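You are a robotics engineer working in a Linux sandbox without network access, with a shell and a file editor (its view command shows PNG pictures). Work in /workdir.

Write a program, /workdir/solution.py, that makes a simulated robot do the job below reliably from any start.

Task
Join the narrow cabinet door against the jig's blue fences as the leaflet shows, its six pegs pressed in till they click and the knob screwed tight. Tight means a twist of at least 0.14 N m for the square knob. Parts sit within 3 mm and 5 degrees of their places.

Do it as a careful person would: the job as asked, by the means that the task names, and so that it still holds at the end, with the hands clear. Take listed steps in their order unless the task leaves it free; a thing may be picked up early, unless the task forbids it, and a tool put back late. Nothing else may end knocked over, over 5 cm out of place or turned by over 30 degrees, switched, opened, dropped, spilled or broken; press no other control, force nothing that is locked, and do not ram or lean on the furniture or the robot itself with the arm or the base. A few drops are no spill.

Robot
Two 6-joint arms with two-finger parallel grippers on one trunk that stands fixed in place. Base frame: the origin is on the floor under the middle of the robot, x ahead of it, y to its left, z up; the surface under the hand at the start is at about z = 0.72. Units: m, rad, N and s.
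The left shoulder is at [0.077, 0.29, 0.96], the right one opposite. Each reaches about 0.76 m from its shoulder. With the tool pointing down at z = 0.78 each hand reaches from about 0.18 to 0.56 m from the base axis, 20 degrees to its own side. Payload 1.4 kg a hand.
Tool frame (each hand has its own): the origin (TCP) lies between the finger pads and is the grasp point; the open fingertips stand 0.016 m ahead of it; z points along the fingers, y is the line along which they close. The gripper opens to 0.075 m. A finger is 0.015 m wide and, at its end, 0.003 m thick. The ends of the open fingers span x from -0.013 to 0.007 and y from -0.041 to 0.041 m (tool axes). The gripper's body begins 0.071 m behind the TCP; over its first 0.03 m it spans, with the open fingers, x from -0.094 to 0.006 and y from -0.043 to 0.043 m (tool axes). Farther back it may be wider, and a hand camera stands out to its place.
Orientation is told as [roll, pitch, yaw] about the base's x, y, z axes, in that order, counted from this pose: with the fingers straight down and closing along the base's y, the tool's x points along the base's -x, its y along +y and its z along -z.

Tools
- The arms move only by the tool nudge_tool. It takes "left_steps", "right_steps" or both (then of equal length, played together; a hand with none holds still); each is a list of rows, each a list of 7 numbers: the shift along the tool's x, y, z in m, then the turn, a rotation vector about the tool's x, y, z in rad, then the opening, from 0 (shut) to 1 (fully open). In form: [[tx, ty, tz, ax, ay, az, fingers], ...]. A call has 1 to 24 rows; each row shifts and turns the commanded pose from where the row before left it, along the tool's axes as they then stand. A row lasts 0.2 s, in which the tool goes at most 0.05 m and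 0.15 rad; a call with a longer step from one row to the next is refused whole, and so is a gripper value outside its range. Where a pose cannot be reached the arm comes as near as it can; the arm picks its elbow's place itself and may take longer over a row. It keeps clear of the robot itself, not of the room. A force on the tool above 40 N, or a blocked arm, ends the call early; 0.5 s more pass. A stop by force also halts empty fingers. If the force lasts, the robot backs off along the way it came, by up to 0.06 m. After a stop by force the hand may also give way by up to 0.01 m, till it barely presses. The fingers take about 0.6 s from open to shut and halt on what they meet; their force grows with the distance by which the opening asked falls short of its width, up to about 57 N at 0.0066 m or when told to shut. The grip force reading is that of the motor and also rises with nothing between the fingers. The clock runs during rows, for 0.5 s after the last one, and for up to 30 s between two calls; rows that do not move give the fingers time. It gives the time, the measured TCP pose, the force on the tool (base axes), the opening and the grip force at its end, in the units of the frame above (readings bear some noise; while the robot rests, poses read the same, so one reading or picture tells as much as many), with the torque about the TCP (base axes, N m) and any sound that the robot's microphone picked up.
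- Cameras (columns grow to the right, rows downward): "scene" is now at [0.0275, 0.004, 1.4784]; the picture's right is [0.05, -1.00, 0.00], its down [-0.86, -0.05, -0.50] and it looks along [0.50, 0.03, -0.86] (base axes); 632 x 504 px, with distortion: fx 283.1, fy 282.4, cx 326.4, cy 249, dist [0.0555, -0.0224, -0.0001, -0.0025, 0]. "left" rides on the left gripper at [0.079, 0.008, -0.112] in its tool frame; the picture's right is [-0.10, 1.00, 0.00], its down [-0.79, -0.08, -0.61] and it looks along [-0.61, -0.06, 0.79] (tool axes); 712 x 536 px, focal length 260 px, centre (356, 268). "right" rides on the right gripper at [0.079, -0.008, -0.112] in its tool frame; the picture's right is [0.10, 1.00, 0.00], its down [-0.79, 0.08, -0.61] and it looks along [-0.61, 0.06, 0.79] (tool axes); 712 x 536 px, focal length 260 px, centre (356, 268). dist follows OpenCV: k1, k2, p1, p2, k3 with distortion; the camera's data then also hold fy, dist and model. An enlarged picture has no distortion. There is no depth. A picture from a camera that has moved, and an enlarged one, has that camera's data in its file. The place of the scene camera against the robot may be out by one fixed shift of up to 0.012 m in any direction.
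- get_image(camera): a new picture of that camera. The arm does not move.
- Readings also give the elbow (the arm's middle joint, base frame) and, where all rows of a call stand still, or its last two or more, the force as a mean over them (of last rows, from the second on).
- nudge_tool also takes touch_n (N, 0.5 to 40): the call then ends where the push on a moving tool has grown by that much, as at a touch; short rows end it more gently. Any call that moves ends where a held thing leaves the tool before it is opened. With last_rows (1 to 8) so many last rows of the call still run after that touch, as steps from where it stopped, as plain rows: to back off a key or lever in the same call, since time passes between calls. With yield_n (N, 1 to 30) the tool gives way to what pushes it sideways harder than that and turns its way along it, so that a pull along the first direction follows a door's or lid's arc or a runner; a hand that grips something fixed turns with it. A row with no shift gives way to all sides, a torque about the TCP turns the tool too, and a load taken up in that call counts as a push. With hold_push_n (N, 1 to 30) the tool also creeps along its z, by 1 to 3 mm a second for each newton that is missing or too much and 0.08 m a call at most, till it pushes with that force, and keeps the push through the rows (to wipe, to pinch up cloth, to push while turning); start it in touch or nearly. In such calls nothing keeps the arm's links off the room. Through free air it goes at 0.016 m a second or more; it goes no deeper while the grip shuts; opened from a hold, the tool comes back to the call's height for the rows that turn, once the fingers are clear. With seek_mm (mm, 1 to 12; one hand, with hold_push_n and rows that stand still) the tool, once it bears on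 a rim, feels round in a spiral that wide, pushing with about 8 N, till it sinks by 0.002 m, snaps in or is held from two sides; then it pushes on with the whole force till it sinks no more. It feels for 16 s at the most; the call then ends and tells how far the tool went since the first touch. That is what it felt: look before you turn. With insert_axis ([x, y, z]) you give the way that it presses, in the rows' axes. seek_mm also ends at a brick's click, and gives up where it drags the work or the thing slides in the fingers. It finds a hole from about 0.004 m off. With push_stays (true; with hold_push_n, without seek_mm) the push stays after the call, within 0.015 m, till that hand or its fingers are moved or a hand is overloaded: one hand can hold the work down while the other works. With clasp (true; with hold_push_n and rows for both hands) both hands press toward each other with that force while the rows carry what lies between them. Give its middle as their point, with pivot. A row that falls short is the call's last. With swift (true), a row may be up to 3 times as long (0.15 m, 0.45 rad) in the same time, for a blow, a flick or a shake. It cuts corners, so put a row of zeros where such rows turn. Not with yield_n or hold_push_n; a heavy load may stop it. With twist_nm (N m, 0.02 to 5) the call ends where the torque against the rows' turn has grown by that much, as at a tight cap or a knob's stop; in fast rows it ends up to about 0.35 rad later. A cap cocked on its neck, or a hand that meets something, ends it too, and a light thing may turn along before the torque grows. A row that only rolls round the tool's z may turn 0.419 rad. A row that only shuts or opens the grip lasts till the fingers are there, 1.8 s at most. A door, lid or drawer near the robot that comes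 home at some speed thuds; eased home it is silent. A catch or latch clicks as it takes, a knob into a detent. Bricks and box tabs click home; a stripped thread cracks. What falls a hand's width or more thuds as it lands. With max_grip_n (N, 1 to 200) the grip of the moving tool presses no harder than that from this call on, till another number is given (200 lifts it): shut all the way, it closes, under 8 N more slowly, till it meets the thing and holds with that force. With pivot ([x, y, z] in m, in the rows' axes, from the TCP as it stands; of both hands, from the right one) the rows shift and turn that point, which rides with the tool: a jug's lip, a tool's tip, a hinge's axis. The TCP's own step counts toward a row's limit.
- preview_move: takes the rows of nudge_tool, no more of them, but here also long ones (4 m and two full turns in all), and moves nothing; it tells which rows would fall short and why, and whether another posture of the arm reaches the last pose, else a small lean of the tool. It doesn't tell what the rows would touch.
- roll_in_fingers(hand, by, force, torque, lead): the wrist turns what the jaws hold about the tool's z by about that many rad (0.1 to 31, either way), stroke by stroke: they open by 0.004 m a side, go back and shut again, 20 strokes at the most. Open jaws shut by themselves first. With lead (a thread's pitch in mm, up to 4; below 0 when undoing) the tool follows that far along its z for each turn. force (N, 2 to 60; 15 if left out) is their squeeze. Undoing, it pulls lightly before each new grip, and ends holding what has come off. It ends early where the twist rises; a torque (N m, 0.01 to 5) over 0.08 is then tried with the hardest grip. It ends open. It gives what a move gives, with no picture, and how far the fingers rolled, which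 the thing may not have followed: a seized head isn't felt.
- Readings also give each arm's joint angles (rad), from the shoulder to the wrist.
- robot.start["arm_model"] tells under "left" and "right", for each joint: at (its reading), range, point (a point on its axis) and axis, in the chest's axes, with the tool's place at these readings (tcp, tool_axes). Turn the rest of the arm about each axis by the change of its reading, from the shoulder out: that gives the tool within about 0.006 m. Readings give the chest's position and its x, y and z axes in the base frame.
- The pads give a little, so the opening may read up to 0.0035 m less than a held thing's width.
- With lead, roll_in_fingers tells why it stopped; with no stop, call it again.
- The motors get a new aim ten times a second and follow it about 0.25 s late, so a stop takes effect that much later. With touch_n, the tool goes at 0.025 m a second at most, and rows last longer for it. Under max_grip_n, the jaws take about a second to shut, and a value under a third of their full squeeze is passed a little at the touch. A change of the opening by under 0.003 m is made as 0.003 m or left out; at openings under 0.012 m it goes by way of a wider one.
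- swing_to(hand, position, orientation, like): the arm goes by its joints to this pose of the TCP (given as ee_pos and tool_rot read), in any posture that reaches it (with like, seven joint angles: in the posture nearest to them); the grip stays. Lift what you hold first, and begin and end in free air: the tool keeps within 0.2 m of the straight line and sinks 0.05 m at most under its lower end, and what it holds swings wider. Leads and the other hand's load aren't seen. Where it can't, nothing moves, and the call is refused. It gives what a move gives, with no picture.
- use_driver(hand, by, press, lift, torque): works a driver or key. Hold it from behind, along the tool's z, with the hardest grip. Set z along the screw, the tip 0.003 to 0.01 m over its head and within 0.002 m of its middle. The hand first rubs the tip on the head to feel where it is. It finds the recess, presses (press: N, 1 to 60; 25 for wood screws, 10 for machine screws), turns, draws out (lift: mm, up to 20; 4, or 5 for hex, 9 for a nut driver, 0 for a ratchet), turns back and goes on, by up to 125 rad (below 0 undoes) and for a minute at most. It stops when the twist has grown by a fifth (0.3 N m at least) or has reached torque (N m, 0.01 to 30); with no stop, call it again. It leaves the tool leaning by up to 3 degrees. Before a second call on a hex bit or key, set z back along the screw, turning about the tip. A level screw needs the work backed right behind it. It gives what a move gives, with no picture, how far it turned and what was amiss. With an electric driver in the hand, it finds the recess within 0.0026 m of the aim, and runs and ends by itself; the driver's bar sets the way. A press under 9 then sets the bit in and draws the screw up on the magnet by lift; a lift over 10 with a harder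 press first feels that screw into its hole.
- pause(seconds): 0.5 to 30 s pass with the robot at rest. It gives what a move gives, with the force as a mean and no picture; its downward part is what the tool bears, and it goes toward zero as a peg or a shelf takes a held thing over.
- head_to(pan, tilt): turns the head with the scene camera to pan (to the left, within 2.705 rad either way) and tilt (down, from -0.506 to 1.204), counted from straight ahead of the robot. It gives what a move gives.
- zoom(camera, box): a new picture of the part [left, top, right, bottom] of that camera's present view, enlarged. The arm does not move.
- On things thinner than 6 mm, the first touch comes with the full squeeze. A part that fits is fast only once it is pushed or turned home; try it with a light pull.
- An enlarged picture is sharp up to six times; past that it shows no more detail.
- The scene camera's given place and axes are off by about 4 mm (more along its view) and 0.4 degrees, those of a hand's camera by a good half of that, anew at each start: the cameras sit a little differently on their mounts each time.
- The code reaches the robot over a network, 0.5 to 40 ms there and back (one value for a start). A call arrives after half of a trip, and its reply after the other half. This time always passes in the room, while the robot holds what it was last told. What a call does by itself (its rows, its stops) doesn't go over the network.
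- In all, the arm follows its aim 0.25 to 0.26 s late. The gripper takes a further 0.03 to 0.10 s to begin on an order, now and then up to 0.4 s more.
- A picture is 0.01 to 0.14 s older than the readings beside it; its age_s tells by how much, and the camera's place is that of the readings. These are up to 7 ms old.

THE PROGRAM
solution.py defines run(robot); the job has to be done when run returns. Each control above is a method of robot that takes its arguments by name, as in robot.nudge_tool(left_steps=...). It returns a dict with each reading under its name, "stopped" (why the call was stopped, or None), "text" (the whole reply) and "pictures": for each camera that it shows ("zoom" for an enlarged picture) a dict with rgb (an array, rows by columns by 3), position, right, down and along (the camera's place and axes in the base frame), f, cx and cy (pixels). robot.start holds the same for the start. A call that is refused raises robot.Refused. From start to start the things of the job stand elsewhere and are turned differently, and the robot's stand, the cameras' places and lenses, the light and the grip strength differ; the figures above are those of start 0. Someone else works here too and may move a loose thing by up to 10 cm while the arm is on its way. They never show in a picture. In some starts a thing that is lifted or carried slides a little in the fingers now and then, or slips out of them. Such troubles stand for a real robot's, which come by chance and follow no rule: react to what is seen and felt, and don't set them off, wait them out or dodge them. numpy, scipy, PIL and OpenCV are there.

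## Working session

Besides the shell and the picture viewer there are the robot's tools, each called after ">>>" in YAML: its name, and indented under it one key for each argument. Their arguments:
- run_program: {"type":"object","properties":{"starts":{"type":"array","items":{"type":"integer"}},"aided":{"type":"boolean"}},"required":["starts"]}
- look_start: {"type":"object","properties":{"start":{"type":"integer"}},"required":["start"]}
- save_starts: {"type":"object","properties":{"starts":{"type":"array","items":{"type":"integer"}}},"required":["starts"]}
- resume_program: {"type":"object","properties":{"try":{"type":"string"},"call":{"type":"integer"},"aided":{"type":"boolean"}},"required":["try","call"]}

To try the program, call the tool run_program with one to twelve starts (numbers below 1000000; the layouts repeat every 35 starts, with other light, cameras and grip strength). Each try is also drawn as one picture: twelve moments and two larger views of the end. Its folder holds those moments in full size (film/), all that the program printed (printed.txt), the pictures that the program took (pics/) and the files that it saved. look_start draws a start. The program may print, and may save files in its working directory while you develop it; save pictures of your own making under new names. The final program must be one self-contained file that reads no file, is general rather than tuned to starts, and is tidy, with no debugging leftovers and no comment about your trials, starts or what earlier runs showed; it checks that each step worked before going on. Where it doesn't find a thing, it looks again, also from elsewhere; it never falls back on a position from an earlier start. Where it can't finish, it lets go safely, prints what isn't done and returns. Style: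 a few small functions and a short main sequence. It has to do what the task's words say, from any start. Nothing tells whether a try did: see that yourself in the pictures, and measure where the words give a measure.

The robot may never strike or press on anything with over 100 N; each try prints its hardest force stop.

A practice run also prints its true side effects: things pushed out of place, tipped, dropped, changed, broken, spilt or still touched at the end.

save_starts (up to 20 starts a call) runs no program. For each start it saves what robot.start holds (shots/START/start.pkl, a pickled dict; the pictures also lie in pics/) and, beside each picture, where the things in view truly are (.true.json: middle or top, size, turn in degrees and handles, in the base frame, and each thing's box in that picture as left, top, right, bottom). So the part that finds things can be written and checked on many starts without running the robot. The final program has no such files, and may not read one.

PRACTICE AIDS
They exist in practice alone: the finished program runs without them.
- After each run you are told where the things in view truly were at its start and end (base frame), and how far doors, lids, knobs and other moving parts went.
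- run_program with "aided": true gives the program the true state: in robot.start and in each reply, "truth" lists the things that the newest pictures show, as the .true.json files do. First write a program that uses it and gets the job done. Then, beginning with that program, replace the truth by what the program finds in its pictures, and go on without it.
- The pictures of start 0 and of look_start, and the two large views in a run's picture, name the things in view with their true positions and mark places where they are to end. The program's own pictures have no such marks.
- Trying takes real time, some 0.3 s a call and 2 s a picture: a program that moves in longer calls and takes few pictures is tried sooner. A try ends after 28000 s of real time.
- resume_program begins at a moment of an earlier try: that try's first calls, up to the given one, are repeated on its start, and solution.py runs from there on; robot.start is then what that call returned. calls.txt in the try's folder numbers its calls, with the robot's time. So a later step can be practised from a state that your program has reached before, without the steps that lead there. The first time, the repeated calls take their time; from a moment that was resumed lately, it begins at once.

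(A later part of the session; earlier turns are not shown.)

```bash
cd /workdir && cat src/60_carry.py
```

```text
# ---------------------------------------------------------------- picking up and putting down

HOVER = 0.035
SQUEEZE = 35
RESTS = {"peg": [on_side(0.007)], "knob": [np.eye(4), on_side(0.015)]}
TILTS = np.r_[-40, -37, -33, -28, -20:41:10, 45, 50, 54] * DEG
Grip = namedtuple("Grip", "hold width opening cost square")


@functools.cache
def pinch(tilt, depth):
    """A point of the pad near its tip and this high above its lowest corner, from the tool's origin."""
    axes = tool_axes(0, tilt)
    corners = np.array([(x, 0, z) for x, z in TIP_SIDES]) @ axes.T / 1000
    level = corners[:, 2].min() + depth
    back, front = sorted((a + (b - a) * (level - a[2]) / (b[2] - a[2]) for a, b in zip(corners, np.roll(corners, 1, 0))
                          if (a[2] < level) != (b[2] < level)), key=lambda end: end @ axes[:, 2])
    return front + (back - front) * min(0.5, 0.007 / norm(back - front))


def hand_at(point, across, tilt, depth):
    """The hand with its pads at the point, closing along the line across, and tilted about that line."""
    ahead = np.cross(across, UP) / norm(across[:2])
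    axes = np.c_[ahead, across, np.cross(ahead, across)]
    return pose(point - axes @ pinch(tilt, depth), axes @ tool_axes(0, tilt))


def level_line(yaw):
    return np.array([np.cos(yaw), np.sin(yaw), 0])


def on_head(thing):
    return thing.kind == "peg" and thing.pose[2, 2] < -0.93


def lies_on_door(peg):
    return peg.place[2] > DOOR_TOP - 0.003 and abs(peg.pose[2, 2]) <= 0.93


def peg_spots(peg):
    """Where the fingers may meet a peg: point, the line along which they close, its width, the pads' depth, a cost.

    Standing pegs are taken first, while holes within the same arm's reach are left.
    """
    if abs(peg.pose[2, 2]) > 0.93:
        return [(peg.place + 0.001 * UP, level_line(k * 15 * DEG), 0.014, 0.004, -4 * peg.pose[2, 2]) for k in range(24)]
    lines = [level_line(np.arctan2(peg.pose[0, 2], -peg.pose[1, 2]) + k * 15 * DEG) for k in range(24)]
    spots = [(apply(peg.pose, (0, 0, 0.0036)), lines[k], 0.014, 0.0056, 0) for k in (0, 12)]
    if abs(peg.pose[2, 2]) < 0.25:
        spots += [(apply(peg.pose, (0, 0, -0.006)), lines[k], 0.022, 0.0056, 12) for k in (6, 18)]
        spots += [(peg.place, lines[k], 0.018, 0.0056, 14 + wrap(k, 12) ** 2) for k in range(24) if 0 < abs(wrap(k, 12)) < 5]
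    if lies_on_door(peg):
        spots += [(peg.place, lines[k], 0.014, depth, 22 - 2500 * depth) for k in (0, 12) for depth in (0.0045, 0.003, 0.0015, 0.0005)]
    return spots


def part_spots(part):
    """The same for the other things; one that does not lie flat may also be taken with less of the pads."""
    spots = {"stile": [((0, y, 0.01), 0, 0.042, 0.007, abs(y) * 40) for y in (0, -0.025, 0.025, -0.06, 0.06)],
             "panel": [((0, y, 0.01), 0, 0.058, 0.0075, abs(y) * 30) for y in (0, -0.02, 0.02)],
             "rail": [((0, 0, 0.01), 90, 0.04, 0.007, 0), ((0, 0, 0.0165), 0, 0.046, 0.003, 7)],
             "knob": [((0, 0, 0.021), yaw, 0.03, 0.007, 0) for yaw in (0, 90)]}[part.kind.split()[-1]]
    skews = (0,) if part.kind in ("stile", "panel") else (0, -15, 15, -30, 30)
    return [(apply(part.pose, point), part.pose[:3, :3] @ level_line((yaw + flip + skew) * DEG), width + abs(skew) / 2000,
             depth - less, cost + (skew != 0) * 15 + abs(skew) / 5 + 1000 * less)
            for point, yaw, width, depth, cost in spots for flip in (0, 180) for skew in skews
            for less in ((0,) if lies_flat(part.pose) or depth < 0.005 else (0, 0.004))]


def grips_of(thing):
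    """All grips of the thing. Those that close square on it give a hold that is known well enough for joining it."""
    back, (spots, play) = inverse(thing.pose), (peg_spots, 0.007) if thing.kind == "peg" else (part_spots, 0.011)
    tilts = TILTS[np.abs(TILTS - 0.1) > 0.4] if on_head(thing) else TILTS
    wary = 6 if thing.kind != "peg" else 30 * lies_on_door(thing)
    return [Grip(back @ hand_at(point, across, tilt, depth), width, width + play,
                 cost + (tilt - 0.3) ** 2 / 2 + wary * max(0, abs(tilt) - 0.6), cost < 10)
            for point, across, width, depth, cost in spots(thing) if abs(across[2]) < 0.7 for tilt in tilts]


def strain(bench, arm, tools, opening, ignore):
    """A cost for having the hand at each of these poses: endless out of reach or in collision."""
    costs = np.full(len(tools), np.inf)
    wrists = apply(tools, [(-0.044, 0, -0.19)])[:, 0]
    some = np.flatnonzero((norm(wrists - arm.pivots[0]) < 0.64) & (tools[:, 2, 2] < -0.4) & (tools[:, 2, 0] < 0.67))
    if len(some):
        q, miss = arm.solve(tools[some])
        some, q = some[miss < 3e-4], q[miss < 3e-4]
    if len(some):
        above, miss = arm.solve(shifted(tools[some], (HOVER + 0.01) * UP), q, 6)
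        some, q, above = some[miss < 3e-4], q[miss < 3e-4], above[miss < 3e-4]
    if len(some):
        slack = np.minimum(q - arm.limits[0], arm.limits[1] - q)
        wide = [clearance(shifted(tools[some], lift * UP), *hand_points(opening), bench.furniture) - 0.003 for lift in (0, 0.045)]
        wide += [plate_gaps(arm, q), plate_gaps(arm, above)]
        gaps = np.minimum(bench.room(tools[some], opening, ignore), np.min(wide, 0) / 6)
        costs[some] = np.where(gaps > 0, 4 * np.exp(-slack / 0.12).sum(1) + 12 * np.exp(-gaps.clip(0) / 0.001), np.inf)
    return costs


def strains(bench, arm, thing, grips, places):
    """The strain of each grip (rows) with the thing at each place (columns)."""
    costs = np.full((len(grips), len(places)), np.inf)
    for opening in {grip.opening for grip in grips}:
        rows = [k for k, grip in enumerate(grips) if grip.opening == opening]
        tools = places[None] @ np.array([grips[k].hold for k in rows])[:, None]
        costs[rows] = strain(bench, arm, tools.reshape(-1, 4, 4), opening, [thing]).reshape(len(rows), -1)
        costs[rows] += bench.wariness(arm, tools)
    return costs


def squared(kind, hold):
    """The hold once the shut fingers have turned the thing square to them; a peg's is then told from above."""
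    across = np.arctan2(hold[1, 1], hold[0, 1])
    if kind != "peg":
        return flat(0, 0, 0, -wrap(across, np.pi / 2)) @ hold
    hold = flat(0, 0, 0, np.pi / 2 - across) @ hold
    return hold if hold[0, 2] < 0 else flat(0, 0, 0, np.pi) @ hold


def leaning(kind, hold):
    """A peg that this hold can't lay flat is let go leaning, and topples: that pose, told from the lying one."""
    if kind != "peg":
        return np.eye(4)
    leans = pose(axes=turn(np.outer((0, 15, -15, 30, -28, 45, 55), (0, DEG, 0))))
    tools = on_side(0.0) @ leans @ hold
    lean = leans[((tools[:, 2, 2] < -0.55) & (tools[:, 2, 0] < 0.65)).argmax()]
    return shifted(lean, (-0.007 - apply(lean, SHAPES["peg"].skin)[:, 0].min(), 0, 0))


class Route:
    """Ways to bring a thing of some kind to one of the goals, if need be by putting it down and taking it anew."""

    def __init__(self, bench, kind, goals, goal_costs=0.0):
        self.bench, self.kind, self.goals = bench, kind, np.array(goals)
        self.goal_costs = goal_costs + bench.whim * RANDOM.random(len(goals))

    def to_goals(self, arm, thing, grips):
        costs = np.full((len(grips), len(self.goals)), np.inf)
        square = [k for k, grip in enumerate(grips) if grip.square]
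        costs[square] = strains(self.bench, arm, thing, [grips[k] for k in square], self.goals)
        others = [other for other in self.bench.loose if other is not thing and other.kind != "holder"]
        return costs + np.where(clearance(self.goals, thing.shape.skin, 0.0, others) > 0, self.goal_costs, np.inf)

    def stops(self, thing):
        """Free places on the table and on the jig's board, and for each what it costs to go on from there."""
        options = [self.stops_at(thing, rest) for rest in RESTS.get(self.kind, [np.eye(4)])]
        return [np.concatenate(column) for column in zip(*options)]

    def stops_at(self, thing, rest):
        bench = self.bench
        spots = [(x, y, TABLE) for x in np.arange(max(bench.front + 0.02, 0.25), bench.jig.place[0] - 0.03, 0.04)
                 for y in np.arange(-0.2, min(0.21, bench.left - 0.08), 0.05)]
        places = np.array([flat(*spot, yaw) @ rest for spot in spots for yaw in np.arange(12) * 30 * DEG])
        places = places[clearance(places, thing.shape.skin, 0.0, bench.things_but(thing) + bench.furniture) > 0.018]
        if self.kind not in ("peg", "stile"):
            more = np.array([bench.jig.pose @ flat(-0.115, y, BOARD - TABLE, yaw) @ rest
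                             for y in np.arange(-0.32, -0.07, 0.04) for yaw in np.arange(12) * 30 * DEG])
            places = np.vstack([places, more[clearance(more, thing.shape.skin, 0.0, bench.things_but(thing, bench.jig)) > 0.012]])
        if not len(places):
            raise Trouble("there is no room to put anything down")
        grips, onward = grips_of(Thing(self.kind, flat(0, 0, TABLE) @ rest)), np.full(len(places), np.inf)
        for arm in bench.arms:
            costs = self.to_goals(arm, thing, grips).min(1) + [grip.cost for grip in grips]
            best = [k for k in np.argsort(costs)[:8] if costs[k] < np.inf]
            if best:
                there = strains(bench, arm, thing, [grips[k] for k in best], places) + costs[best, None]
                onward = np.minimum(onward, there.min(0))
        return places, np.minimum(onward, 100 + 50 * norm(places[:, :2, 3] - (0.33, 0)))

    def first_grip(self):
        """The arm, thing and grip that begin the easiest way."""
        options = []
        for thing, arm in itertools.product(self.bench.loose, self.bench.arms):
            if thing.kind == self.kind:
                grips = grips_of(thing)
                costs = strains(self.bench, arm, thing, grips, thing.pose[None])[:, 0] + [grip.cost for grip in grips]
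                costs += self.bench.whim * RANDOM.random(len(costs))
                best = [k for k in np.argsort(costs)[:40] if costs[k] < np.inf]
                grips = [self.as_held(grips[k]) for k in best], [grips[k] for k in best]
                if best:
                    options.append((arm, thing, *grips, costs[best], self.to_goals(arm, thing, grips[0]).min(1)))
        if not options:
            return None
        if min((costs + onward).min() for *_, costs, onward in options) > 18:
            places, onward = self.stops(options[0][1])
            places, onward = places[np.argsort(onward)[:120]], np.sort(onward)[:120]
            for arm, thing, held, _, _, direct in options:
                laid = [grip._replace(hold=leaning(self.kind, grip.hold) @ grip.hold) for grip in held[:12]]
                by_stop = (strains(self.bench, arm, thing, laid, places) + onward).min(1) + 10
                direct[:12] = np.minimum(direct[:12], by_stop)
        arm, thing, _, grips, costs, onward = min(options, key=lambda o: (o[4] + o[5].clip(max=999)).min())
        debug("plan", self.kind, arm.side, (costs + onward.clip(max=999)).min(), costs[(costs + onward.clip(max=999)).argmin()])
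        return arm, thing, grips[(costs + onward.clip(max=999)).argmin()]

    def as_held(self, grip):
        if self.kind == "peg" and not grip.square:
            return grip
        return grip._replace(hold=squared(self.kind, grip.hold), square=True)

    def fetch(self):
        """Gives the arm that then holds such a thing, and the goal that it reaches best."""
        for _ in range(10):
            thing = self.bench.any(self.kind)
            first = self.first_grip()
            if first is None:
                draw_out(self.bench, thing)
            if first is None or not pick(self.bench, *first):
                continue
            arm, thing, grip = first
            held = [self.as_held(grip)._replace(hold=arm.hold)]
            costs = self.to_goals(arm, thing, held)[0]
            if costs.min() < 18:
                return arm, self.goals[costs.argmin()]
            places, onward = self.stops(thing)
            places = places @ leaning(self.kind, arm.hold)
            onward = onward + strains(self.bench, arm, thing, held, shifted(places, 0.002 * UP))[0]
            if costs.min() < onward.min() + 10:
                return arm, self.goals[costs.argmin()]
            put_down(self.bench, arm, places[onward.argmin()] if onward.min() < np.inf else arm.origin)
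        raise Trouble(f"the {self.kind} could not be brought into reach")


def fingertip_at(point, axes, past):
    """The hand with the lowest edge of its shut fingers at the point; one that lies over reaches past it."""
    spots = np.vstack([FINGER_POINTS, FINGER_POINTS * (1, -1, 1)]) @ axes.T
    return pose(point - spots[spots[:, 2] < spots[:, 2].min() + 0.0003].mean(0) + past * axes[:, 2] * (1, 1, 0), axes)


def fingertip_along(bench, thing, point, way):
    """The arm and its easiest poses for drawing a fingertip from the point along the way, perhaps straightening up."""
    angles = np.array([(yaw, tilt, roll, rise) for yaw in range(-90, 91, 15) for tilt in np.arange(-37.5, 61, 7.5)
                       for roll, rise in [(0, 21), (0, -14), *((roll, 0) for roll in range(-90, 91, 30))]]) * DEG
    past = 0.006 * (thing.kind == "peg" and not on_head(thing))
    tools = np.array([[fingertip_at(point + share * way, tool_axes(yaw, tilt + share * rise, roll), past)
                       for share in (0, 0.5, 1)] for yaw, tilt, roll, rise in angles])

    def costs_for(arm):
        costs = strain(bench, arm, tools[:, 0], 0.0, [])
        costs[costs < np.inf] += strain(bench, arm, tools[costs < np.inf, 1:].reshape(-1, 4, 4), 0.0, [thing]).reshape(-1, 2).sum(1)
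        return costs / 3 + np.abs(angles) @ (0, 2, 2, 8) + 2 * (arm is not bench.active) + bench.wariness(arm, tools[:, 0])

    arm, best = bench.easiest(costs_for)
    return arm, tools[best]


def ways_out(bench, thing):
    """Shifts that would bring the thing to where a grip reaches it; the best first."""
    ways = np.vstack([ring(radius, 0, corners=12)[1:] for radius in (0.012, 0.03, 0.05, 0.07, 0.09)][thing.kind != "peg":])
    starts = np.array([flat(*thing.place, np.arctan2(y, x)) @ on_side(0.002) if on_head(thing) else thing.pose for x, y, _ in ways])
    others = bench.things_but(thing) + bench.furniture
    grips = [grip for grip in grips_of(Thing(thing.kind, starts[0])) if grip.cost < 17]
    free = np.all([clearance(shifted(starts, share * ways), thing.shape.skin, 0.0, others) > share * (0.25 * norm(ways)).clip(max=0.01)
                   for share in (0.3, 0.6, 1)], 0)
    costs = np.min([strains(bench, arm, thing, grips, shifted(starts, ways)) for arm in bench.arms], 0)
    costs = (costs + [[grip.cost / 2] for grip in grips]).min(0)
    costs = np.where(free, costs + (150 if thing.kind == "peg" else 20) * norm(ways) + bench.whim * RANDOM.random(len(ways)), np.inf)
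    return [ways[k] for k in np.argsort(costs)[:4] if costs[k] < np.inf]


def touches(thing, ways):
    """How a fingertip may move the thing: where it starts, its way, and how hard it presses down; the surest first.

    It pushes a part from behind or drags it by its top, rolls a lying peg, and topples one that is on its head.
    """
    top = apply(thing.pose, thing.shape.skin)[:, 2].max() - 0.012 * (thing.kind == "knob rail")
    options = {"peg": [("top", -0.003)], "knob": [("top", -0.006)]}.get(thing.kind, [("side", 0.005), ("side", 0.012), ("top", -0.012), ("top", 0.012)])
    for (face, gap), way in itertools.product([("side", 0.012)] if on_head(thing) else options, ways):
        along = way / norm(way)
        if face == "top":
            yield np.r_[thing.place[:2], top + 0.003] + gap * along, *((0.014 * along, 4) if thing.kind == "peg" else (way, 9))
        else:
            line = np.r_[thing.place[:2], top - (0.005 if on_head(thing) else 0.01)] - np.outer(np.arange(0, 0.2, 0.001), along)
            edge = line[(thing.shape.distance(apply(inverse(thing.pose), line)) > 0).argmax()]
            yield edge - gap * along, (0.016 * along if on_head(thing) else way) + gap * along, 0


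def draw_out(bench, thing):
    """Moves a thing that no grip reaches with a fingertip, and looks where it has got to."""
    for point, way, push in touches(thing, ways_out(bench, thing)):
        with contextlib.suppress(Trouble):
            arm, tools = fingertip_along(bench, thing, point, way)
            break
    else:
        raise Trouble(f"the {thing.kind} can't be taken")
    planned, arm.opening, bench.focus = thing.pose, 0.0, thing
    bench.travel(arm, in_sight(bench, arm, thing, shifted(tools[0], HOVER * UP)))
    find_again(bench, arm, thing)
    if norm(thing.place - planned[:3, 3]) > 0.008 or abs(thing.pose[2, 2] - planned[2, 2]) > 0.5:
        return
    lower(arm, shifted(tools[0], thing.place - planned[:3, 3]), force=4, tolerance=0.0007, beyond=0.008 * (push > 0))
    tools = shifted(tools, -arm.miss(tools[0]))
    if push:
        arm.drag(tools[1:], push)
    else:
        arm.move(*tools[1:], pace=0.15, touch_n=12)
    debug("drawn", arm.side, thing.kind, push, way * 1000, round(np.arccos(-tools[0][2, 2]) / DEG), arm.miss(tools[-1]) * 1000, arm.force)
    thing.pose = shifted(thing.pose, (way - arm.miss(tools[-1])) * (0.6, 0.6, 0))
    arm.rise(HOVER)
    if thing.kind == "peg":
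        find_again(bench, arm, thing)
    else:
        bench.survey()


def lower(arm, target, point=(0, 0, 0), force=8, tolerance=0.001, beyond=0.0):
    """Straight down till a point that rides on the tool is where the target has it; the last of the way slowly."""
    if not arm.move(shifted(target, 0.007 * UP), pace=0.3, touch_n=16):
        raise Trouble("the hand met something on its way down")
    arm.creep(apply(target, point) - beyond * UP, point, force, tolerance)


def pick(bench, arm, thing, grip):
    """Takes the thing and lifts it; tells False if a close look shows that it lies otherwise than planned."""
    planned = hover(bench, arm, thing, grip)
    find_again(bench, arm, thing)
    change = twist_to(planned, thing.pose @ grip.hold)
    if norm(change[:3]) > 0.008 or norm(change[3:]) > 0.25:
        return False
    close_on(bench, arm, thing, grip)
    arm.origin = arm.pose @ inverse(arm.hold)
    arm.rise(0.018)
    check_hold(arm)
    return True


def hover(bench, arm, thing, grip):
    """Brings the open hand over the grip, high enough for its camera to see the thing."""
    arm.opening, bench.focus = min(0.075, grip.opening + 0.016 * (thing.kind == "peg")), thing
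    bench.travel(arm, in_sight(bench, arm, thing, shifted(thing.pose @ grip.hold, (HOVER + 0.01) * UP)))
    return thing.pose @ grip.hold


def in_sight(bench, arm, thing, tool):
    """The tool's pose, raised if need be till nothing is between its camera and the thing."""
    for lift in np.arange(0, 0.1, 0.015):
        eye, middle = (tool @ arm.mount)[:3, 3] + lift * UP, thing.place + (0.001 if thing.kind == "peg" else 0.015) * UP
        if not hidden(middle[None], eye, bench.things_but(thing))[0]:
            return shifted(tool, lift * UP)
    return tool


def close_on(bench, arm, thing, grip):
    target = thing.pose @ grip.hold
    gaps = [bench.room(target[None], grip.opening + extra, [thing])[0] for extra in (0, 0.005, 0.01)]
    arm.opening = min(0.075, grip.opening + 0.005 * (np.array(gaps[1:]) > min(gaps[0], 0.002) - 1e-4).sum())
    arm.move(shifted(target, 0.025 * (UP - target[2, 1] * target[:3, 1])))
    if thing.kind == "peg":
        lower(arm, shifted(target, 0.008 * UP))
        bench.look(arm, thing, sliding(0.001, 0.05 * (abs(thing.pose[2, 2]) < 0.93)), apply(thing.pose, thing.shape.points))
        target = thing.pose @ grip.hold
        arm.creep(target[:3, 3], force=4.5)
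    else:
        lower(arm, target)
    debug("grasp", arm, thing, target)
    if norm(arm.miss(target)) > 0.004:
        raise Trouble(f"the fingers don't get round the {thing.kind}")
    if arm.force[2] > 4.5:
        arm.ease()
    if not grip.square:
        arm.grip(0.0, max_grip_n=5)
    arm.grip(0.0, max_grip_n=SQUEEZE)
    arm.held, arm.hold, arm.origin = thing, inverse(thing.pose) @ arm.pose, None
    if thing.kind != "peg" or grip.square:
        arm.hold = squared(thing.kind, arm.hold)
    if thing.kind != "peg":
        thing.pose = arm.pose @ inverse(arm.hold)
    arm.hold = arm.hold @ pose((0, inverse(arm.hold)[1, 3] - inverse(grip.hold)[1, 3], 0))


def find_again(bench, arm, thing, doubt=0.003):
    if thing.kind == "peg":
        return find_peg_again(bench, arm, thing)
    root = sliding(doubt, 0.8 * doubt / thing.shape.radius) if lies_flat(thing.pose) else tumbling(thing, 0.7 * doubt)
    if bench.look(arm, thing, root) < 0.5:
        raise Trouble(f"the {thing.kind} is not where it was")


def find_peg_again(bench, arm, peg):
    bench.look(arm)
    view = Overview(bench.picture, arm.pose @ arm.mount, gripper_things(arm.pose, arm.width))
    seen = view.peg_near(peg.place, [thing for thing in bench.things if thing is not peg])
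    debug("peg", view, peg, seen)
    if seen.match < 0.5:
        return find_outline(bench, arm, peg)
    if seen.pose[2, 2] * peg.pose[2, 2] > 0.93:
        seen.pose = pose(seen.place, peg.pose[:3, :3])
    peg.pose = seen.pose


def find_outline(bench, arm, peg):
    """Against the light a peg has no colour, but its outline shows."""
    close = peg.place + ring(0.02, 0)
    if bench.look(arm, peg, sliding(0.003, 0.25 * (abs(peg.pose[2, 2]) < 0.93)), close) < 0.65:
        raise Trouble("the peg is not where it was")


def check_hold(arm):
    """Sees how the thing sits in the fingers, and whether it has slid down. A peg is too small to show its distance."""
    if arm.width < 0.003:
        arm.lose()
    thing = Thing(arm.held.kind, inverse(arm.hold))
    picture = arm.picture(apply(arm.pose @ thing.pose, thing.shape.points), 0.008)
    fingers, down = gripper_things(np.eye(4), arm.width), np.r_[-arm.pose[2, :3], 0, 0, 0]
    loose = min(0.03, 0.001 / thing.shape.radius)
    root = spread(0.001, 0.0005, 0.001, 0.4 * loose, max(0.025, loose), max(0.015, 0.5 * loose))
    if thing.kind == "peg":
        sight = (thing.place - arm.mount[:3, 3]) / norm(thing.place - arm.mount[:3, 3])
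        root[:3] -= 0.9 * np.outer(sight, sight @ root[:3])
    scales = np.array([1, 2, 2, 3, 3, 4, 6])
    fits = [Fit([picture], np.eye(4), arm.mount, FIXED, [(thing, np.c_[root * scale, down * 0.001 * (scale - 1)])],
                fingers).search().refine() for scale in scales]
    fit = fits[np.argmax([fit.matches[0] for fit in fits] - 0.01 * scales - (0.12 if thing.kind == "peg" else 0.03) * (scales > 1))]
    debug("hold", fit, arm, thing)
    if fit.matches[0] > 0.55:
        arm.hold = inverse(fit.poses()[1])


def put_down(bench, arm, goal):
    thing = arm.held
    bench.travel(arm, shifted(goal @ arm.hold, (HOVER - 0.01) * UP))
    check_hold(arm)
    bench.look(arm)
    target, middle = goal @ arm.hold, inverse(arm.hold)[:3, 3]
    lower(arm, target, middle, 3, beyond=0.005)
    debug("put", arm, thing, goal)
    thing.pose = shifted(goal, -arm.miss(target, middle) * (1, 1, 0))
    let_go(arm)


def let_go(arm):
    arm.grip(arm.width + 0.008)
    arm.held = arm.origin = None
    arm.rise(HOVER)
```

```bash
cd /workdir && cat src/85_knob.py src/89_work.py src/90_main.py src/80_pegs.py
```

```text
# ---------------------------------------------------------------- the knob

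STUD_FOOT, STUD_TOP = np.array([0, 0, 0.019]), np.array([0, 0, 0.031])
STEP = 15 * DEG
SEATING, FIRM = 0.12, 0.3


def about(place, angle):
    """A clockwise turn about the upright through this place."""
    return flat(*place, -angle) @ pose(-place)


def sweep(bench, arm, knob, tool):
    """Through how many steps the hand can turn the knob from this pose on, and at what strain."""
    costs = strain(bench, arm, np.array([about(knob.place, k * STEP) @ tool for k in range(13)]), 0.055, [knob])
    count = int(np.argmax(np.r_[costs, np.inf] > 7)) - 1
    return count, costs[:count + 1].mean() if count > 0 else np.inf


def best_stroke(bench, knob):
    """The arm, grip and number of steps of the longest easy turn."""
    grips = [grip._replace(opening=0.055) for grip in grips_of(knob) if grip.square and grip.hold[2, 0] <= 1e-6]
    options = [(arm, grip, *sweep(bench, arm, knob, knob.pose @ grip.hold)) for arm in bench.arms for grip in grips]
    return max(options, key=lambda o: min(o[2], 7) + 0.2 * o[2] - 0.3 * o[3] + 3 * o[1].hold[2, 0] + (o[0] is bench.active))[:3]


def knob_height(bench, arm, knob, rail):
    """How far the knob's foot stands off the door."""
    knob.pose = flat(*rail.place[:2], knob.place[2], heading(knob.pose))
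    if bench.look(arm, knob, spread(0.002, 0.002, 0.002, 0.01, 0.01, 0.1), apply(knob.pose, knob.shape.points)) < 0.45:
        raise Trouble("the knob is not on its stud")
    return knob.place[2] - DOOR_TOP


def set_knob(bench, rail):
    """Fetches the knob and lets it down over the stud."""
    arm = fit_in(bench, "knob", rail, STUD_TOP, np.zeros(3), 0.012, 4)
    knob = arm.held
    knob.pose = flat(*apply(rail.pose, STUD_FOOT) + 0.0045 * UP, heading(arm.pose @ inverse(arm.hold)))
    arm.ease()
    let_go(arm)
    return knob


def stroke(bench, knob, rail, firm):
    """Takes the knob and turns it once, keeping the door at the fences. Tells whether the twist stopped it."""
    arm, grip, steps = best_stroke(bench, knob)
    if steps < 1:
        raise Trouble("no hand can turn the knob")
    hover(bench, arm, knob, grip)
    knob_height(bench, arm, knob, rail)
    close_on(bench, arm, knob, grip)
    angle, pace, twist = (min(20 * DEG, steps * STEP), 0.13, FIRM) if firm else (steps * STEP, 0.4, SEATING)
    start, back = arm.pose, (home_of(bench, SLOTS[5])[:3, 3] - rail.place + (0.001 * firm, 0, 0)).clip(-0.005, 0.005) * (1, 1, 0)
    arm.move(*[shifted(about(knob.place, share * angle) @ start, share * back) for share in np.linspace(0, 1, 9)[1:]],
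             pace=pace, twist_nm=twist)
    resisted = "torque" in arm.stopped
    knob.pose = about(knob.place, heading(start) - heading(arm.pose)) @ knob.pose
    debug("turned", arm.side, firm, round(wrap(heading(start) - heading(arm.pose)) / DEG), "z", (knob.place[2] - DOOR_TOP) * 1000, back * 1000, resisted)
    let_go(arm)
    return resisted


def screw_knob(bench):
    """Runs the knob down its stud; once it seats, slow strokes tighten it."""
    square_up(bench)
    rail = bench.joined[5]
    knob = next((thing for thing in bench.loose if thing.kind == "knob" and thing.pose[2, 2] > 0.95
                 and norm(thing.place - apply(rail.pose, STUD_FOOT)) < 0.009), None) or set_knob(bench, rail)
    careful = 0
    for _ in range(70):
        resisted = stroke(bench, knob, rail, careful > 0)
        if resisted and careful and knob_height(bench, bench.active, knob, rail) < 0.0015:
            return bench.fasten(knob, flat(*apply(rail.home, STUD_FOOT), heading(knob.pose)))
        careful = 2 if resisted else max(0, careful - 1)
    raise Trouble("the knob does not get tight")

# ---------------------------------------------------------------- the job

STEPS = [slot.kind for slot in SLOTS] + ["peg"] * len(HOLES) + ["knob"]


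def empty_hands(bench):
    """Puts back what a hand still holds, or else lets it down where it is."""
    for arm in bench.arms:
        if arm.held and arm.origin is not None:
            with contextlib.suppress(Trouble, bench.robot.Refused):
                put_down(bench, arm, arm.origin)
        if arm.held and arm.origin is not None:
            arm.follow(arm.solve(straight(arm.pose, shifted(arm.pose, (TABLE - arm.pose[2, 3]) * UP)), arm.q)[0], 0.1, touch_n=6)
        if arm.held:
            let_go(arm)


def go_on(bench):
    """Joins the next part in the leaflet's order."""
    done = len(bench.joined)
    if done < len(SLOTS):
        join(bench, SLOTS[done])
    elif done < len(SLOTS) + len(HOLES):
        set_peg(bench, HOLES[done - len(SLOTS)])
    else:
        screw_knob(bench)


def attempt(bench, step):
    """Does a step; after a mishap it looks at the table anew and tries again, less bound to the easiest way."""
    for count in range(12):
        try:
            if count:
                empty_hands(bench)
                bench.survey(by_head=count % 3 > 0)
            bench.whim = 2.0 * np.clip(count - 1, 0, 6)
            return step(bench)
        except (Trouble, bench.robot.Refused, ValueError, IndexError) as trouble:
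            debug("trouble")
            reason = trouble
            if bench.active:
                bench.mishaps.append((bench.active, bench.active.pose))
    raise Trouble(reason)


def calibrate(bench):
    for arm in bench.arms:
        bench.calibrate(arm)


def withdraw(bench):
    """Leaves both hands empty and away from the table."""
    for step in (empty_hands, lambda _: bench.use(None)):
        with contextlib.suppress(Trouble, bench.robot.Refused):
            step(bench)

def run(robot):
    try:
        bench = Bench(robot)
    except (Trouble, robot.Refused) as trouble:
        print(f"Nothing is done: {trouble}.")
        return
    try:
        attempt(bench, calibrate)
        while len(bench.joined) < len(STEPS):
            attempt(bench, go_on)
        attempt(bench, square_up)
    except Trouble as trouble:
        print(f"Stopped, because {trouble}. Not done:", ", ".join(STEPS[len(bench.joined):]) or "the last check against the fences")
    withdraw(bench)

# ---------------------------------------------------------------- the pegs

HOLES = [(x, y) for y in (-0.31, -0.165, -0.02) for x in (-0.03, -0.1)]
PEG_TIP = np.array([0, 0, -0.017])


def bring_over(bench, arm, goal, part, spot, tip):
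    """Brings the held thing's tip to just above a spot of the part. Gives the spot, and the tip in the tool's frame."""
    above = pose(apply(part.pose, spot) + 0.005 * UP - tip, goal[:3, :3])
    bench.travel(arm, shifted(above @ arm.hold, 0.018 * UP))
    bench.look(arm, part, sliding(0.001, 0.003))
    check_hold(arm)
    point = apply(inverse(arm.hold), tip)
    lower(arm, pose(apply(part.pose, spot) + 0.005 * UP - tip, goal[:3, :3]) @ arm.hold, point)
    if not bench.look(arm, part, sliding(0.0007, 0.002), apply(part.pose, spot) + np.outer((0, 0.015), UP)):
        raise Trouble(f"the {part.kind} is not where it was")
    return apply(part.pose, spot), point


def fit_in(bench, kind, part, spot, tip, depth, force):
    """Fetches a thing and lets its tip down past the spot; where it bears on the rim, it tries again close by."""
    goals = [flat(*apply(part.pose, spot) - tip - (depth + 0.002) * UP, k * 15 * DEG) for k in range(24)]
    arm, goal = Route(bench, kind, goals).fetch()
    for aside in (0, 0.002, -0.002, 0, 0.0038, -0.0038):
        rim, point = bring_over(bench, arm, goal, part, spot, tip)
        aim = rim + aside * np.cross(UP, arm.pose[:3, 1])
        if aside:
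            arm.creep(aim + 0.003 * UP, point, force)
        arm.creep(aim - depth * UP, point, force)
        debug("depth", kind, round(np.arcsin(-arm.pose[2, 0]) / DEG), aside, (rim - arm.bearing(point)) * 1000, arm.force)
        if rim[2] - arm.bearing(point)[2] > 0.003 or arm.clicked:
            arm.origin = None
            return arm
        arm.ease()
    raise Trouble(f"the {kind} does not go into its place")


def hover_over(bench, peg, stile, mouth):
    """Brings a hand over the peg in this hole, to where it sees its height. Gives the arm and the grip."""
    seated = pose(apply(stile.pose, mouth) + 0.005 * UP)
    grips = [grip for grip in grips_of(Thing("peg", seated)) if -0.1 < -grip.hold[2, 0] < 0.72]
    arm, best = bench.easiest(lambda arm: strains(bench, arm, peg, grips, seated[None])[:, 0] + [grip.cost for grip in grips])
    peg.pose = shifted(seated, 0.004 * UP)
    hover(bench, arm, peg, grips[best])
    return arm, grips[best]


def peg_height(bench, arm, peg, stile, mouth):
    """How far the head of the peg in this hole stands off the stile."""
    for guess, lean, enough in ((0.001, 0.01, 0.62), (0.005, 0.05, 0.62), (0.008, 0.08, 0.62), (0.0, 0.01, 0.5)):
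        peg.pose = pose(apply(stile.pose, mouth) + (0.005 + guess) * UP)
        root = spread(0.0004 + 0.012 * lean, 0.0004 + 0.012 * lean, 0.0025, lean, lean, 0)
        if bench.look(arm, peg, root, apply(peg.pose, peg.shape.points)) > enough:
            debug("proud", (peg.place[2] - 0.005 - DOOR_TOP) * 1000, np.arccos(peg.pose[2, 2]) / DEG)
            return peg.place[2] - 0.005 - DOOR_TOP
    raise Trouble("the peg is not in its hole")


def press(arm, stile, mouth, force):
    """Presses the held peg down its hole and lets go."""
    if not arm.clicked:
        arm.grip(0.0, max_grip_n=200)
        arm.creep(apply(stile.pose, mouth) - 0.03 * UP, apply(inverse(arm.hold), PEG_TIP), force)
    debug("clicked", arm.clicked, arm.force)
    arm.ease()
    let_go(arm)


def set_peg(bench, hole):
    """Presses a peg into the hole till it clicks. A hand that lies far over only starts it, and takes it anew."""
    square_up(bench)
    seat = bench.jig.pose @ flat(*hole, DOOR_TOP - TABLE + 0.005)
    stile, mouth = min(((part, mouth) for part in bench.joined for mouth in part.shape.holes),
                       key=lambda pair: norm(apply(pair[0].pose, pair[1]) - seat[:3, 3]))
    peg = next((peg for peg in bench.loose if norm(peg.place - seat[:3, 3]) < 0.009 and peg.pose[2, 2] > 0.9), None)
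    for count in range(6):
        if any(arm.clicked for arm in bench.arms):
            break
        if peg is None:
            arm = fit_in(bench, "peg", stile, mouth, PEG_TIP, 0.006, 7)
            peg, force = arm.held, 31 if -0.25 < -arm.pose[2, 0] < 0.68 else 10
        else:
            (arm, grip), force = hover_over(bench, peg, stile, mouth), 31
            if peg_height(bench, arm, peg, stile, mouth) < 0.0005 and count > 3:
                break
            peg.pose = pose(peg.place)
            close_on(bench, arm, peg, grip)
        press(arm, stile, mouth, force)
    else:
        raise Trouble("the peg does not go home")
    peg = peg or Thing("peg", seat)
    peg.pose = pose(apply(stile.pose, mouth) + 0.005 * UP)
    bench.fasten(peg, seat)
```

```bash
cd /workdir && cat src/70_frame.py && cat exp/util.py exp/e2.py && cat t_r.py lg.sh sm.sh
```

```text
# ---------------------------------------------------------------- joining the frame

Slot = namedtuple("Slot", "kind x y yaw short aside")
SLOTS = [Slot("stile", -0.021, -0.165, 0, np.arange(0.016, 0.12, 0.02), 0.004),
         Slot("rail", -0.065, -0.02, 0, (0.028, 0.04, 0.055), 0.011),
         Slot("panel", -0.065, -0.0925, 0, (0.019, 0.03, 0.045), 0.004),
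         Slot("rail", -0.065, -0.165, 0, (0.028, 0.04, 0.055), 0.011),
         Slot("panel", -0.065, -0.2375, 0, (0.019, 0.03, 0.045), 0.004),
         Slot("knob rail", -0.065, -0.31, 0, (0.028, 0.04, 0.055), 0.011),
         Slot("stile", -0.109, -0.165, np.pi, (0.028, 0.04), 0.004)]
Face = namedtuple("Face", "reach floor top opening")
FRONTS = {"stile": Face(0.021, 0.005, 0.019, 0.07), "panel": Face(0.029, 0.003, 0.0113, 0.05),
          "rail": Face(0.0452, 0.003, 0.0114, 0.011)}
SIDES = {"stile": Face(0.165, 0.009, 0.019, 0.013), "panel": Face(0.052, 0.004, 0.0127, 0.013),
         "rail": Face(0.02, 0.009, 0.019, 0.013)}


def home_of(bench, slot):
    return bench.jig.pose @ flat(slot.x, slot.y, BOARD - TABLE, slot.yaw)


def offset(bench, part, slot):
    """How far the part lies beyond and to the left of its place, and by how much it is turned."""
    x, y, _ = apply(inverse(bench.jig.pose), part.place)
    return x - slot.x, y - slot.y, wrap(heading(part.pose) - heading(bench.jig.pose), np.pi)


def touching(face, way, tilt):
    """The hand's pose, from the middle of a part's foot, with the fingers on the face that is pushed this way."""
    axes = tool_axes(0, tilt)
    fingers = hand_points(face.opening)[0][:2 * len(FINGER_POINTS)] @ axes.T
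    floor = fingers[:, 2].min() - face.floor
    low = fingers[fingers[:, 2] < floor + face.top]
    contact = low[low @ way > (low @ way).max() - 0.0008].mean(0)
    return pose(-face.reach * way - (contact[0], contact[1], floor), axes)


def come_beside(bench, part, way, travel, aside=0.0):
    """Lowers the fingers next to the part, so far to the left of its middle. Gives the arm, and its pose when it touches."""
    face, along = (FRONTS if way[0] else SIDES)[part.kind.split()[-1]], bench.jig.pose[:3, :3] @ way
    holds = np.array([touching(face, np.array(way), tilt * DEG) for tilt in (22, 28, 10, 34, 0, 40, -12, 48)])
    askew, across = wrap(heading(part.pose) - heading(bench.jig.pose), np.pi), aside * np.cross(UP, along)
    tools = shifted(pose(part.place + across, bench.jig.pose[:3, :3]) @ holds, np.cross(askew * UP, across - face.reach * along))
    arm, best = bench.easiest(lambda arm: strain(bench, arm, shifted(tools, -0.005 * along), face.opening, [])
                              + strain(bench, arm, shifted(tools, (travel + 0.004) * along), face.opening, bench.things)
                              + 0.7 * np.arange(len(holds)))
    touch, planned, arm.opening = tools[best], part.pose, face.opening
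    bench.travel(arm, shifted(touch, 0.025 * UP - 0.005 * along))
    find_again(bench, arm, part, 0.0005)
    part.pose = planned
    lower(arm, shifted(touch, -0.005 * along))
    debug("beside", arm.side, round(np.arcsin(-touch[2, 0]) / DEG), arm.miss(touch) * -1000)
    return arm, touch


def push(bench, part, way, travel, more, aside=0.0):
    """Pushes the part this far towards a fence; aiming further by some more gives the force."""
    along = bench.jig.pose[:3, :3] @ way
    arm, touch = come_beside(bench, part, way, travel, aside)
    for share in np.linspace(0, 1, int(travel / 0.03) + 2)[1:]:
        arm.move(shifted(touch, (share * travel - 0.004) * along), pace=0.12, touch_n=18)
    arm.shift(arm.miss(shifted(touch, (travel + more) * along)), touch_n=16)
    debug("pushed", arm, twist_to(shifted(touch, travel * along), arm.pose))
    part.pose = shifted(part.pose, along * np.clip(-arm.miss(touch) @ along, 0, travel) / (2 if aside else 1))
    back = shifted(arm.pose, -0.006 * along)
    arm.move(back, shifted(back, HOVER * UP - 0.01 * along))


def push_forward(bench, part, slot, more):
    """Pushes the part towards the back fence; a stile that is nearly home, at the end that lags."""
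    beyond, _, askew = offset(bench, part, slot)
    aside = 0.1 * np.sign(askew) if part.kind == "stile" and abs(askew) > 0.003 and -beyond < 0.003 + 0.165 * abs(askew) else 0.0
    push(bench, part, (1, 0, 0), max(0.0, aside * askew - beyond), more, aside)


def nudge_aside(bench, part, way):
    """The opening fingers shift the part this far to the left."""
    arm, _ = come_beside(bench, part, (0, np.sign(way), 0), 0.0)
    planned = part.pose
    find_again(bench, arm, part, 0.0005)
    gap = clearance(arm.pose[None], *hand_points(arm.width), [part])[0]
    debug("nudge", part.kind, arm.side, way * 1000, gap * 1000)
    narrow = arm.opening
    arm.grip(arm.width + 2 * (gap + abs(way)))
    arm.grip(narrow)
    part.pose = shifted(planned, way * bench.jig.pose[:3, 1])
    arm.rise(0.025)


def gap_behind(bench, part, slot):
    """How far the part's worse end is from where it belongs, towards the back fence."""
    beyond, _, askew = offset(bench, part, slot)
    return abs(askew) * SIDES[part.kind.split()[-1]].reach - beyond


def slide_home(bench, part, slot):
    """First sideways into line, then forward into the groove, till the head camera shows it in its place."""
    guided = slot.kind.endswith("rail") or slot.yaw
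    for count in range(10):
        bench.inspect(part, sliding(0.004, 0.003 / part.shape.radius))
        beyond, left, askew = offset(bench, part, slot)
        debug("offset", part.kind, beyond * 1000, left * 1000, askew / DEG)
        allowed = min(0.0008 + 0.00025 * count, 0.002)
        if beyond < -0.01 and not (-0.0022 if guided else -0.008) < left < 0.002:
            nudge_aside(bench, part, -left + 0.0005)
        elif gap_behind(bench, part, slot) > allowed + 0.0004:
            push_forward(bench, part, slot, min(0.0035 + 0.0015 * count, 0.009))
        elif left < -allowed and not guided:
            nudge_aside(bench, part, -left + 0.0015)
        else:
            return
    raise Trouble(f"the {part.kind} does not go home")


def square_up(bench):
    """Brings the closed frame back against the fences: forward by its front stile, sideways by the stile that lags."""
    bench.play, stiles = DOOR_PLAY, [(bench.joined[k], SLOTS[k]) for k in (0, len(SLOTS) - 1)]
    for count in range(10):
        bench.inspect(stiles[1][0], sliding(0.002, 0.008))
        lefts = [offset(bench, *stile)[1] for stile in stiles]
        debug("offset", "door", gap_behind(bench, *stiles[1]) * 1000, np.multiply(lefts, 1000), offset(bench, *stiles[1])[2] / DEG)
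        allowed, more = min(0.0012 + 0.0002 * count, 0.0022), min(0.006 + 0.002 * count, 0.014)
        if gap_behind(bench, *stiles[1]) > allowed:
            push_forward(bench, *stiles[1], more)
        elif min(lefts) < -allowed:
            push(bench, stiles[np.argmin(lefts)][0], (0, 1, 0), -min(lefts), more + 0.002)
        else:
            return
    raise Trouble("the door does not stay at the fences")


def lined_up(bench, slot):
    """The part that already lies on the board in front of this slot, if any."""
    for part in bench.loose:
        beyond, left, askew = offset(bench, part, slot)
        facing = slot.kind != "stile" or np.cos(heading(part.pose) - heading(home_of(bench, slot))) > 0
        if part.kind == slot.kind and facing and lies_flat(part.pose) and abs(part.place[2] - BOARD) < 0.003 and abs(askew) < 0.1:
            if -slot.short[-1] - 0.01 < beyond < 0.003 and -0.015 < left < 0.004:
                return part
    return None


def join(bench, slot):
    home, part = home_of(bench, slot), lined_up(bench, slot)
    if part is None:
        flips = (0,) if slot.kind == "stile" else (0, np.pi)
        goals = [shifted(home, bench.jig.pose[:3, :3] @ (-short, -slot.aside, 0)) @ flat(0, 0, 0, flip)
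                 for short in slot.short for flip in flips]
        arm, goal = Route(bench, slot.kind, goals, 20 * np.repeat(slot.short, len(flips))).fetch()
        part = arm.held
        put_down(bench, arm, goal)
    slide_home(bench, part, slot)
    bench.fasten(part, home)

import pickle,time,traceback,sys
np.set_printoptions(precision=2,suppress=True,linewidth=200)
def overlay(fit,k=0):
    pic=fit.pictures[k]; im=pic.rgb.copy(); u=fit.project(pic,fit.visible())[0]
    for w in u: cv2.circle(im,(int(w[0]*16),int(w[1]*16)),10,(255,0,0),-1,cv2.LINE_AA,4)
    return im
COUNT=[0]; LOG=[]; CALLS=[0]
def save(name,im):
    COUNT[0]+=1; cv2.imwrite(f'o{COUNT[0]:03d}_{name}.jpg',im[...,::-1]); return COUNT[0]
def mm(t): return np.r_[t[:3]*1000,t[3:]/DEG].round(1)
def log(*a):
    s=f'[{CALLS[0]}] '+' '.join(f'{x:.3f}' if isinstance(x,float) else str(x) for x in a)
    with open('log.txt','a') as f: f.write(s+'\n')
def debug(what,*a):
    if what=='look':
        fit,arm,focus=a; n=save('look',np.hstack([overlay(fit,k) for k in range(len(fit.pictures))])); P=fit.poses()
        log(f'o{n} look',arm.side,f'{fit.overall:.2f}','arm',mm(twist_to(fit.starts[0],P[0])),*([focus.kind,f'{fit.matches[0]:.2f}',mm(twist_to(fit.starts[1],P[1]))[[0,1,5]]] if focus else []))
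    elif what=='inspect':
        fit,part=a; n=save('inspect',overlay(fit)); log(f'o{n} inspect',part.kind,f'{fit.matches[0]:.2f} {fit.overall:.2f}',mm(twist_to(fit.starts[0],fit.poses()[0]))[:3])
    elif what=='press':
        arm,miss=a; log('  press',(miss*1000).round(1),'flex',((arm.bearing((0,0,0))-arm.pose[:3,3])*1000).round(1),arm.force,arm.reply.get('heard',''))
    elif what=='hold':
        fit,arm,thing=a; n=save('hold',overlay(fit)); log(f'o{n} hold',thing.kind,f'{fit.matches[0]:.2f} w{arm.width*1000:.1f}',mm(twist_to(fit.starts[1],fit.poses()[1])))
    elif what=='grasp':
        arm,thing,target=a; log('grasp',arm.side,thing.kind,thing.place.round(3),'tilt',round(np.arcsin(-target[2,0])/DEG),'miss',mm(twist_to(target,arm.pose)),arm.force)
    elif what=='put':
        arm,thing,goal=a; log('put',arm.side,thing.kind,goal[:3,3].round(3),'miss',mm(twist_to(goal,arm.pose@inverse(arm.hold))),arm.force)
    elif what=='peg':
        view,peg,seen=a; f=Fit([view.picture],view.camera,np.eye(4),FIXED,[(seen,FIXED)]); n=save('peg',overlay(f)); log(f'o{n} peg {seen.match:.2f}',mm(twist_to(peg.pose,seen.pose)))
    elif what=='shift':
        arm,by,before,step=a; log('  shift',(by*1000).round(1),'err',((arm.pose-before)[:3,3]*1000-by*1000).round(1),'dq',(step[:3]*1000).round(0),'q3 %.2f'%arm.q[2],arm.force)
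    elif what=='trouble': log('TROUBLE',' < '.join(f.name for f in traceback.extract_tb(sys.exc_info()[2])[::-1]),repr(sys.exc_info()[1]))
    elif what=='fallen': log('fallen',a[1][0][1].kind,[(round(float(s),2),round(float(t.match),2),round(np.arccos(min(1,t.pose[2,2]))/DEG)) for s,t in sorted(a[1],key=lambda o:-o[0])[:3]])
    elif what=='found':
        b,view=a; im=view.picture.rgb.copy()
        for t in b.loose:
            f=Fit([view.picture],view.camera,np.eye(4),FIXED,[(t,FIXED)])
            for w in f.project(view.picture,f.visible())[0]: cv2.circle(im,(int(w[0]*16),int(w[1]*16)),10,(255,0,0),-1,cv2.LINE_AA,4)
        n=save('found',im); log(f'o{n} found, missing',b.missing(),[(t.kind,round(float(t.match),2),round(np.arccos(min(1,t.pose[2,2]))/DEG)) for t in b.loose if t.kind!='peg' and (t.match<.86 or not lies_flat(t.pose))])
        th=lambda t:(t.kind,t.pose)
        pickle.dump(dict(png=cv2.imencode('.png',view.picture.rgb)[1],f=view.picture.f,centre=view.picture.centre,call=CALLS[0],camera=view.camera,jig=b.jig.pose,leaflet=b.leaflet.pose,loose=list(map(th,b.loose)),joined=list(map(th,b.joined)),lost=list(map(th,b.lost))),open(f'found{n:03d}.pkl','wb'))
    elif what=='pushed': log('pushed',mm(a[1]),a[0].force)
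    else: log(what,*a)
REC=[]
_send=Arm.send
def _rec(self,commands,**o):
    q0,c0=self.q,self.command; r=_send(self,commands,**o)
    REC.append(dict(call=CALLS[0],side=self.side,q0=q0,c0=c0,commands=np.array(commands),q=self.q,c=self.command,lead=self.lead,read=self.read,pose=self.pose,o=o,reply={k:v for k,v in self.reply.items() if k!='pictures'},by=sys._getframe(2).f_code.co_name))
    return r
Arm.send=_rec
def dump(): pickle.dump(REC,open('rec.pkl','wb'))
class Counted:
    def __init__(s,r): s.r=r; s.start=r.start; s.Refused=r.Refused
    def __getattr__(s,n):
        f=getattr(s.r,n)
        def g(**k):
            CALLS[0]+=1; r=f(**k)
            extra=[l for l in r['text'].split('\n') if l and not l.startswith(('left_','right_','left joints','right joints','time','chest','head','stops so'))] if n in('nudge_tool','roll_in_fingers','pause','swing_to') else []
            if extra: log('   >',' | '.join(extra)[:400])
            return r
        return g
def checkpoint(b,name):
    b.use(None)
    th=lambda t:(t.kind,t.pose)
    d=dict(start={k:v for k,v in b.robot.start.items() if k!='truth'},jig=b.jig.pose,leaflet=b.leaflet.pose,head=b.head,scene=b.robot.get_image(camera='scene')['pictures']['scene'],front=b.front,left=b.left,loose=list(map(th,b.loose)),joined=list(map(th,b.joined)),
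      active=b.arms.index(b.active) if b.active else None,arms=[{k:getattr(a,k) for k in 'errors covariance q opening read command mount width force taut'.split()} for a in b.arms],calls=0)
    d['calls']=CALLS[0]; pickle.dump(d,open(f'cp_{name}.pkl','wb')); log('CHECKPOINT',name)
def restore(robot,path):
    d=pickle.load(open(path,'rb')); r=Counted(robot); r.start=d['start']; CALLS[0]=d['calls']
    b=Bench.__new__(Bench); b.robot=r; b.arms=[Arm(r,'left'),Arm(r,'right')]
    for a,s in zip(b.arms,d['arms']): a.__dict__.update(s)
    b.jig,b.leaflet=Thing('jig',d['jig']),Thing('leaflet',d['leaflet']); b.scene=Picture(d['scene']); b.head,b.front,b.left=d['head'],d['front'],d['left']
    b.loose,b.joined=[Thing(*t) for t in d['loose']],[Thing(*t) for t in d['joined']]; b.active=None if d['active'] is None else b.arms[d['active']]
    b.lost=[]; b.mishaps=[]
    for t,h in zip(b.joined,[home_of(b,s) for s in SLOTS]+[b.jig.pose@flat(*h,DOOR_TOP-TABLE+.005) for h in HOLES]): t.home=h
    b.focus=None; b.whim=0.0; b.play=DOOR_PLAY if len(b.joined)>=7 else FIXED; b.furnish(); return b
def bare_arms(robot,n):
    now=robot.start; r=Counted(robot); r.start=pickle.load(open(f'/workdir/shots/{n}/start.pkl','rb')); arms=[Arm(r,'left'),Arm(r,'right')]
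    for a in arms: a.note(now); a.command=a.read; a.opening=a.width
    return arms

def stages(b,t0,last=14):
    while len(b.joined)<last:
        attempt(b,go_on); k=len(b.joined); log('DONE',k-1,round(time.time()-t0))
        if k in (7,13): checkpoint(b,str(k))
    if last==14: attempt(b,square_up)
    b.use(None); log('FINAL',[(np.array(offset(b,p,s))*(1000,1000,1/DEG)).round(1).tolist() for p,s in zip(b.joined,SLOTS)])
    print('done')
def inject(chance,kinds,seed):
    """fake slips for practice"""
    rng=np.random.default_rng(seed); follow=Arm.follow
    def fake(self,path,pace,**o):
        if self.held and self.held.kind in kinds and sys._getframe(1).f_code.co_name=='travel' and len(path)>25 and rng.random()<chance:
            k=int(len(path)*rng.uniform(.15,.9)); follow(self,path[:k],pace,**o)
            log('INJECT',self.held.kind,(self.pose@inverse(self.hold))[:3,3].round(3))
            self.grip(self.width+.012); self.grip(0.0); self.swing(self.read); self.lose()
        return follow(self,path,pace,**o)
    Arm.follow=fake
def run(robot):
    t0=time.time(); b=None
    try:
        b=Bench(Counted(robot)); log('missing',b.missing(),'front',b.front,'left',b.left,'jig',b.jig.place)
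        attempt(b,calibrate)
        stages(b,t0)
    except Exception as e:
        log(traceback.format_exc()); print('FAILED',repr(e))
    dump()
from dev import *
R=pickle.load(open(f'runs/{sys.argv[1]}/rec.pkl','rb')); a,b=int(sys.argv[2]),int(sys.argv[3])
for r in R:
    if a<=r['call']<=b:
        s=r['side']; print(r['call'],s[0],r['by'],len(r['commands']),'pos',(r['pose'][:3,3]*1000).round(1),'hd',round(heading(r['pose']@pose(axes=FINGERS_DOWN))/DEG),'q',r['q'].round(2),'F',r['reply'][s+'_ft_force'],'M',r['reply'][s+'_moment'],'w',r['reply'][s+'_width'],r['reply']['stopped'] and r['reply']['stopped'][:20] or '')
#!/bin/bash
# lg.sh RUN [from-call] [to-call] : compact log
awk -v a=${2:-0} -v b=${3:-99999} '{n=substr($1,2)+0} /^\[/{on=(n>=a&&n<=b)} on' runs/$1/log.txt | grep -v '^ *[~^]*$' | sed -E 's/ +/ /g; s/\[ /[/g; s/ \]/]/g' | cut -c1-${W:-150}
#!/bin/bash
# sm.sh NNN [starts] : events per start
r=$1; shift
for d in $(if [ $# -gt 0 ]; then for s in $@; do echo runs/${r}_start$s; done; else ls -dv runs/${r}_*; fi); do
 echo "== $(basename $d) $(grep -h missing $d/log.txt | head -1 | grep -o "missing \[[^]]*\]" | grep -v '\[\]')"
 grep -v "^ " $d/log.txt | grep "DONE\|TROUBLE\|left the tool\|thud\|FINAL\|crack\|passed its limit" | sed -E "s/^\[([0-9]+)\] DONE ([0-9]+).*/<\2>/; s/.*left the tool.*/SLIP/; s/.*heard: thud.*/thud/; s/^\[([0-9]+)\] TROUBLE ([a-z_]+) < ([a-z_]+).* [A-Za-z]+\((.*)\)/\1:\2<\3 \4/; s/.*passed its limit at ([0-9]+) N.*/FORCE\1/" | tr '\n' ' ' | sed -E 's/(<[0-9]+> )+(<[0-9]+>)/\2/g' | cut -c1-${W:-700}; echo
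done
```

```bash
cd /workdir && grep -n "" runs/048_start131/log.txt | sed -n '1,400p' | grep -n -i "turned\|trouble\|grasp knob\|stage\|checkpoint" | cut -c1-200 | tail -70
```

```text
333:333:[429] CHECKPOINT 7
```

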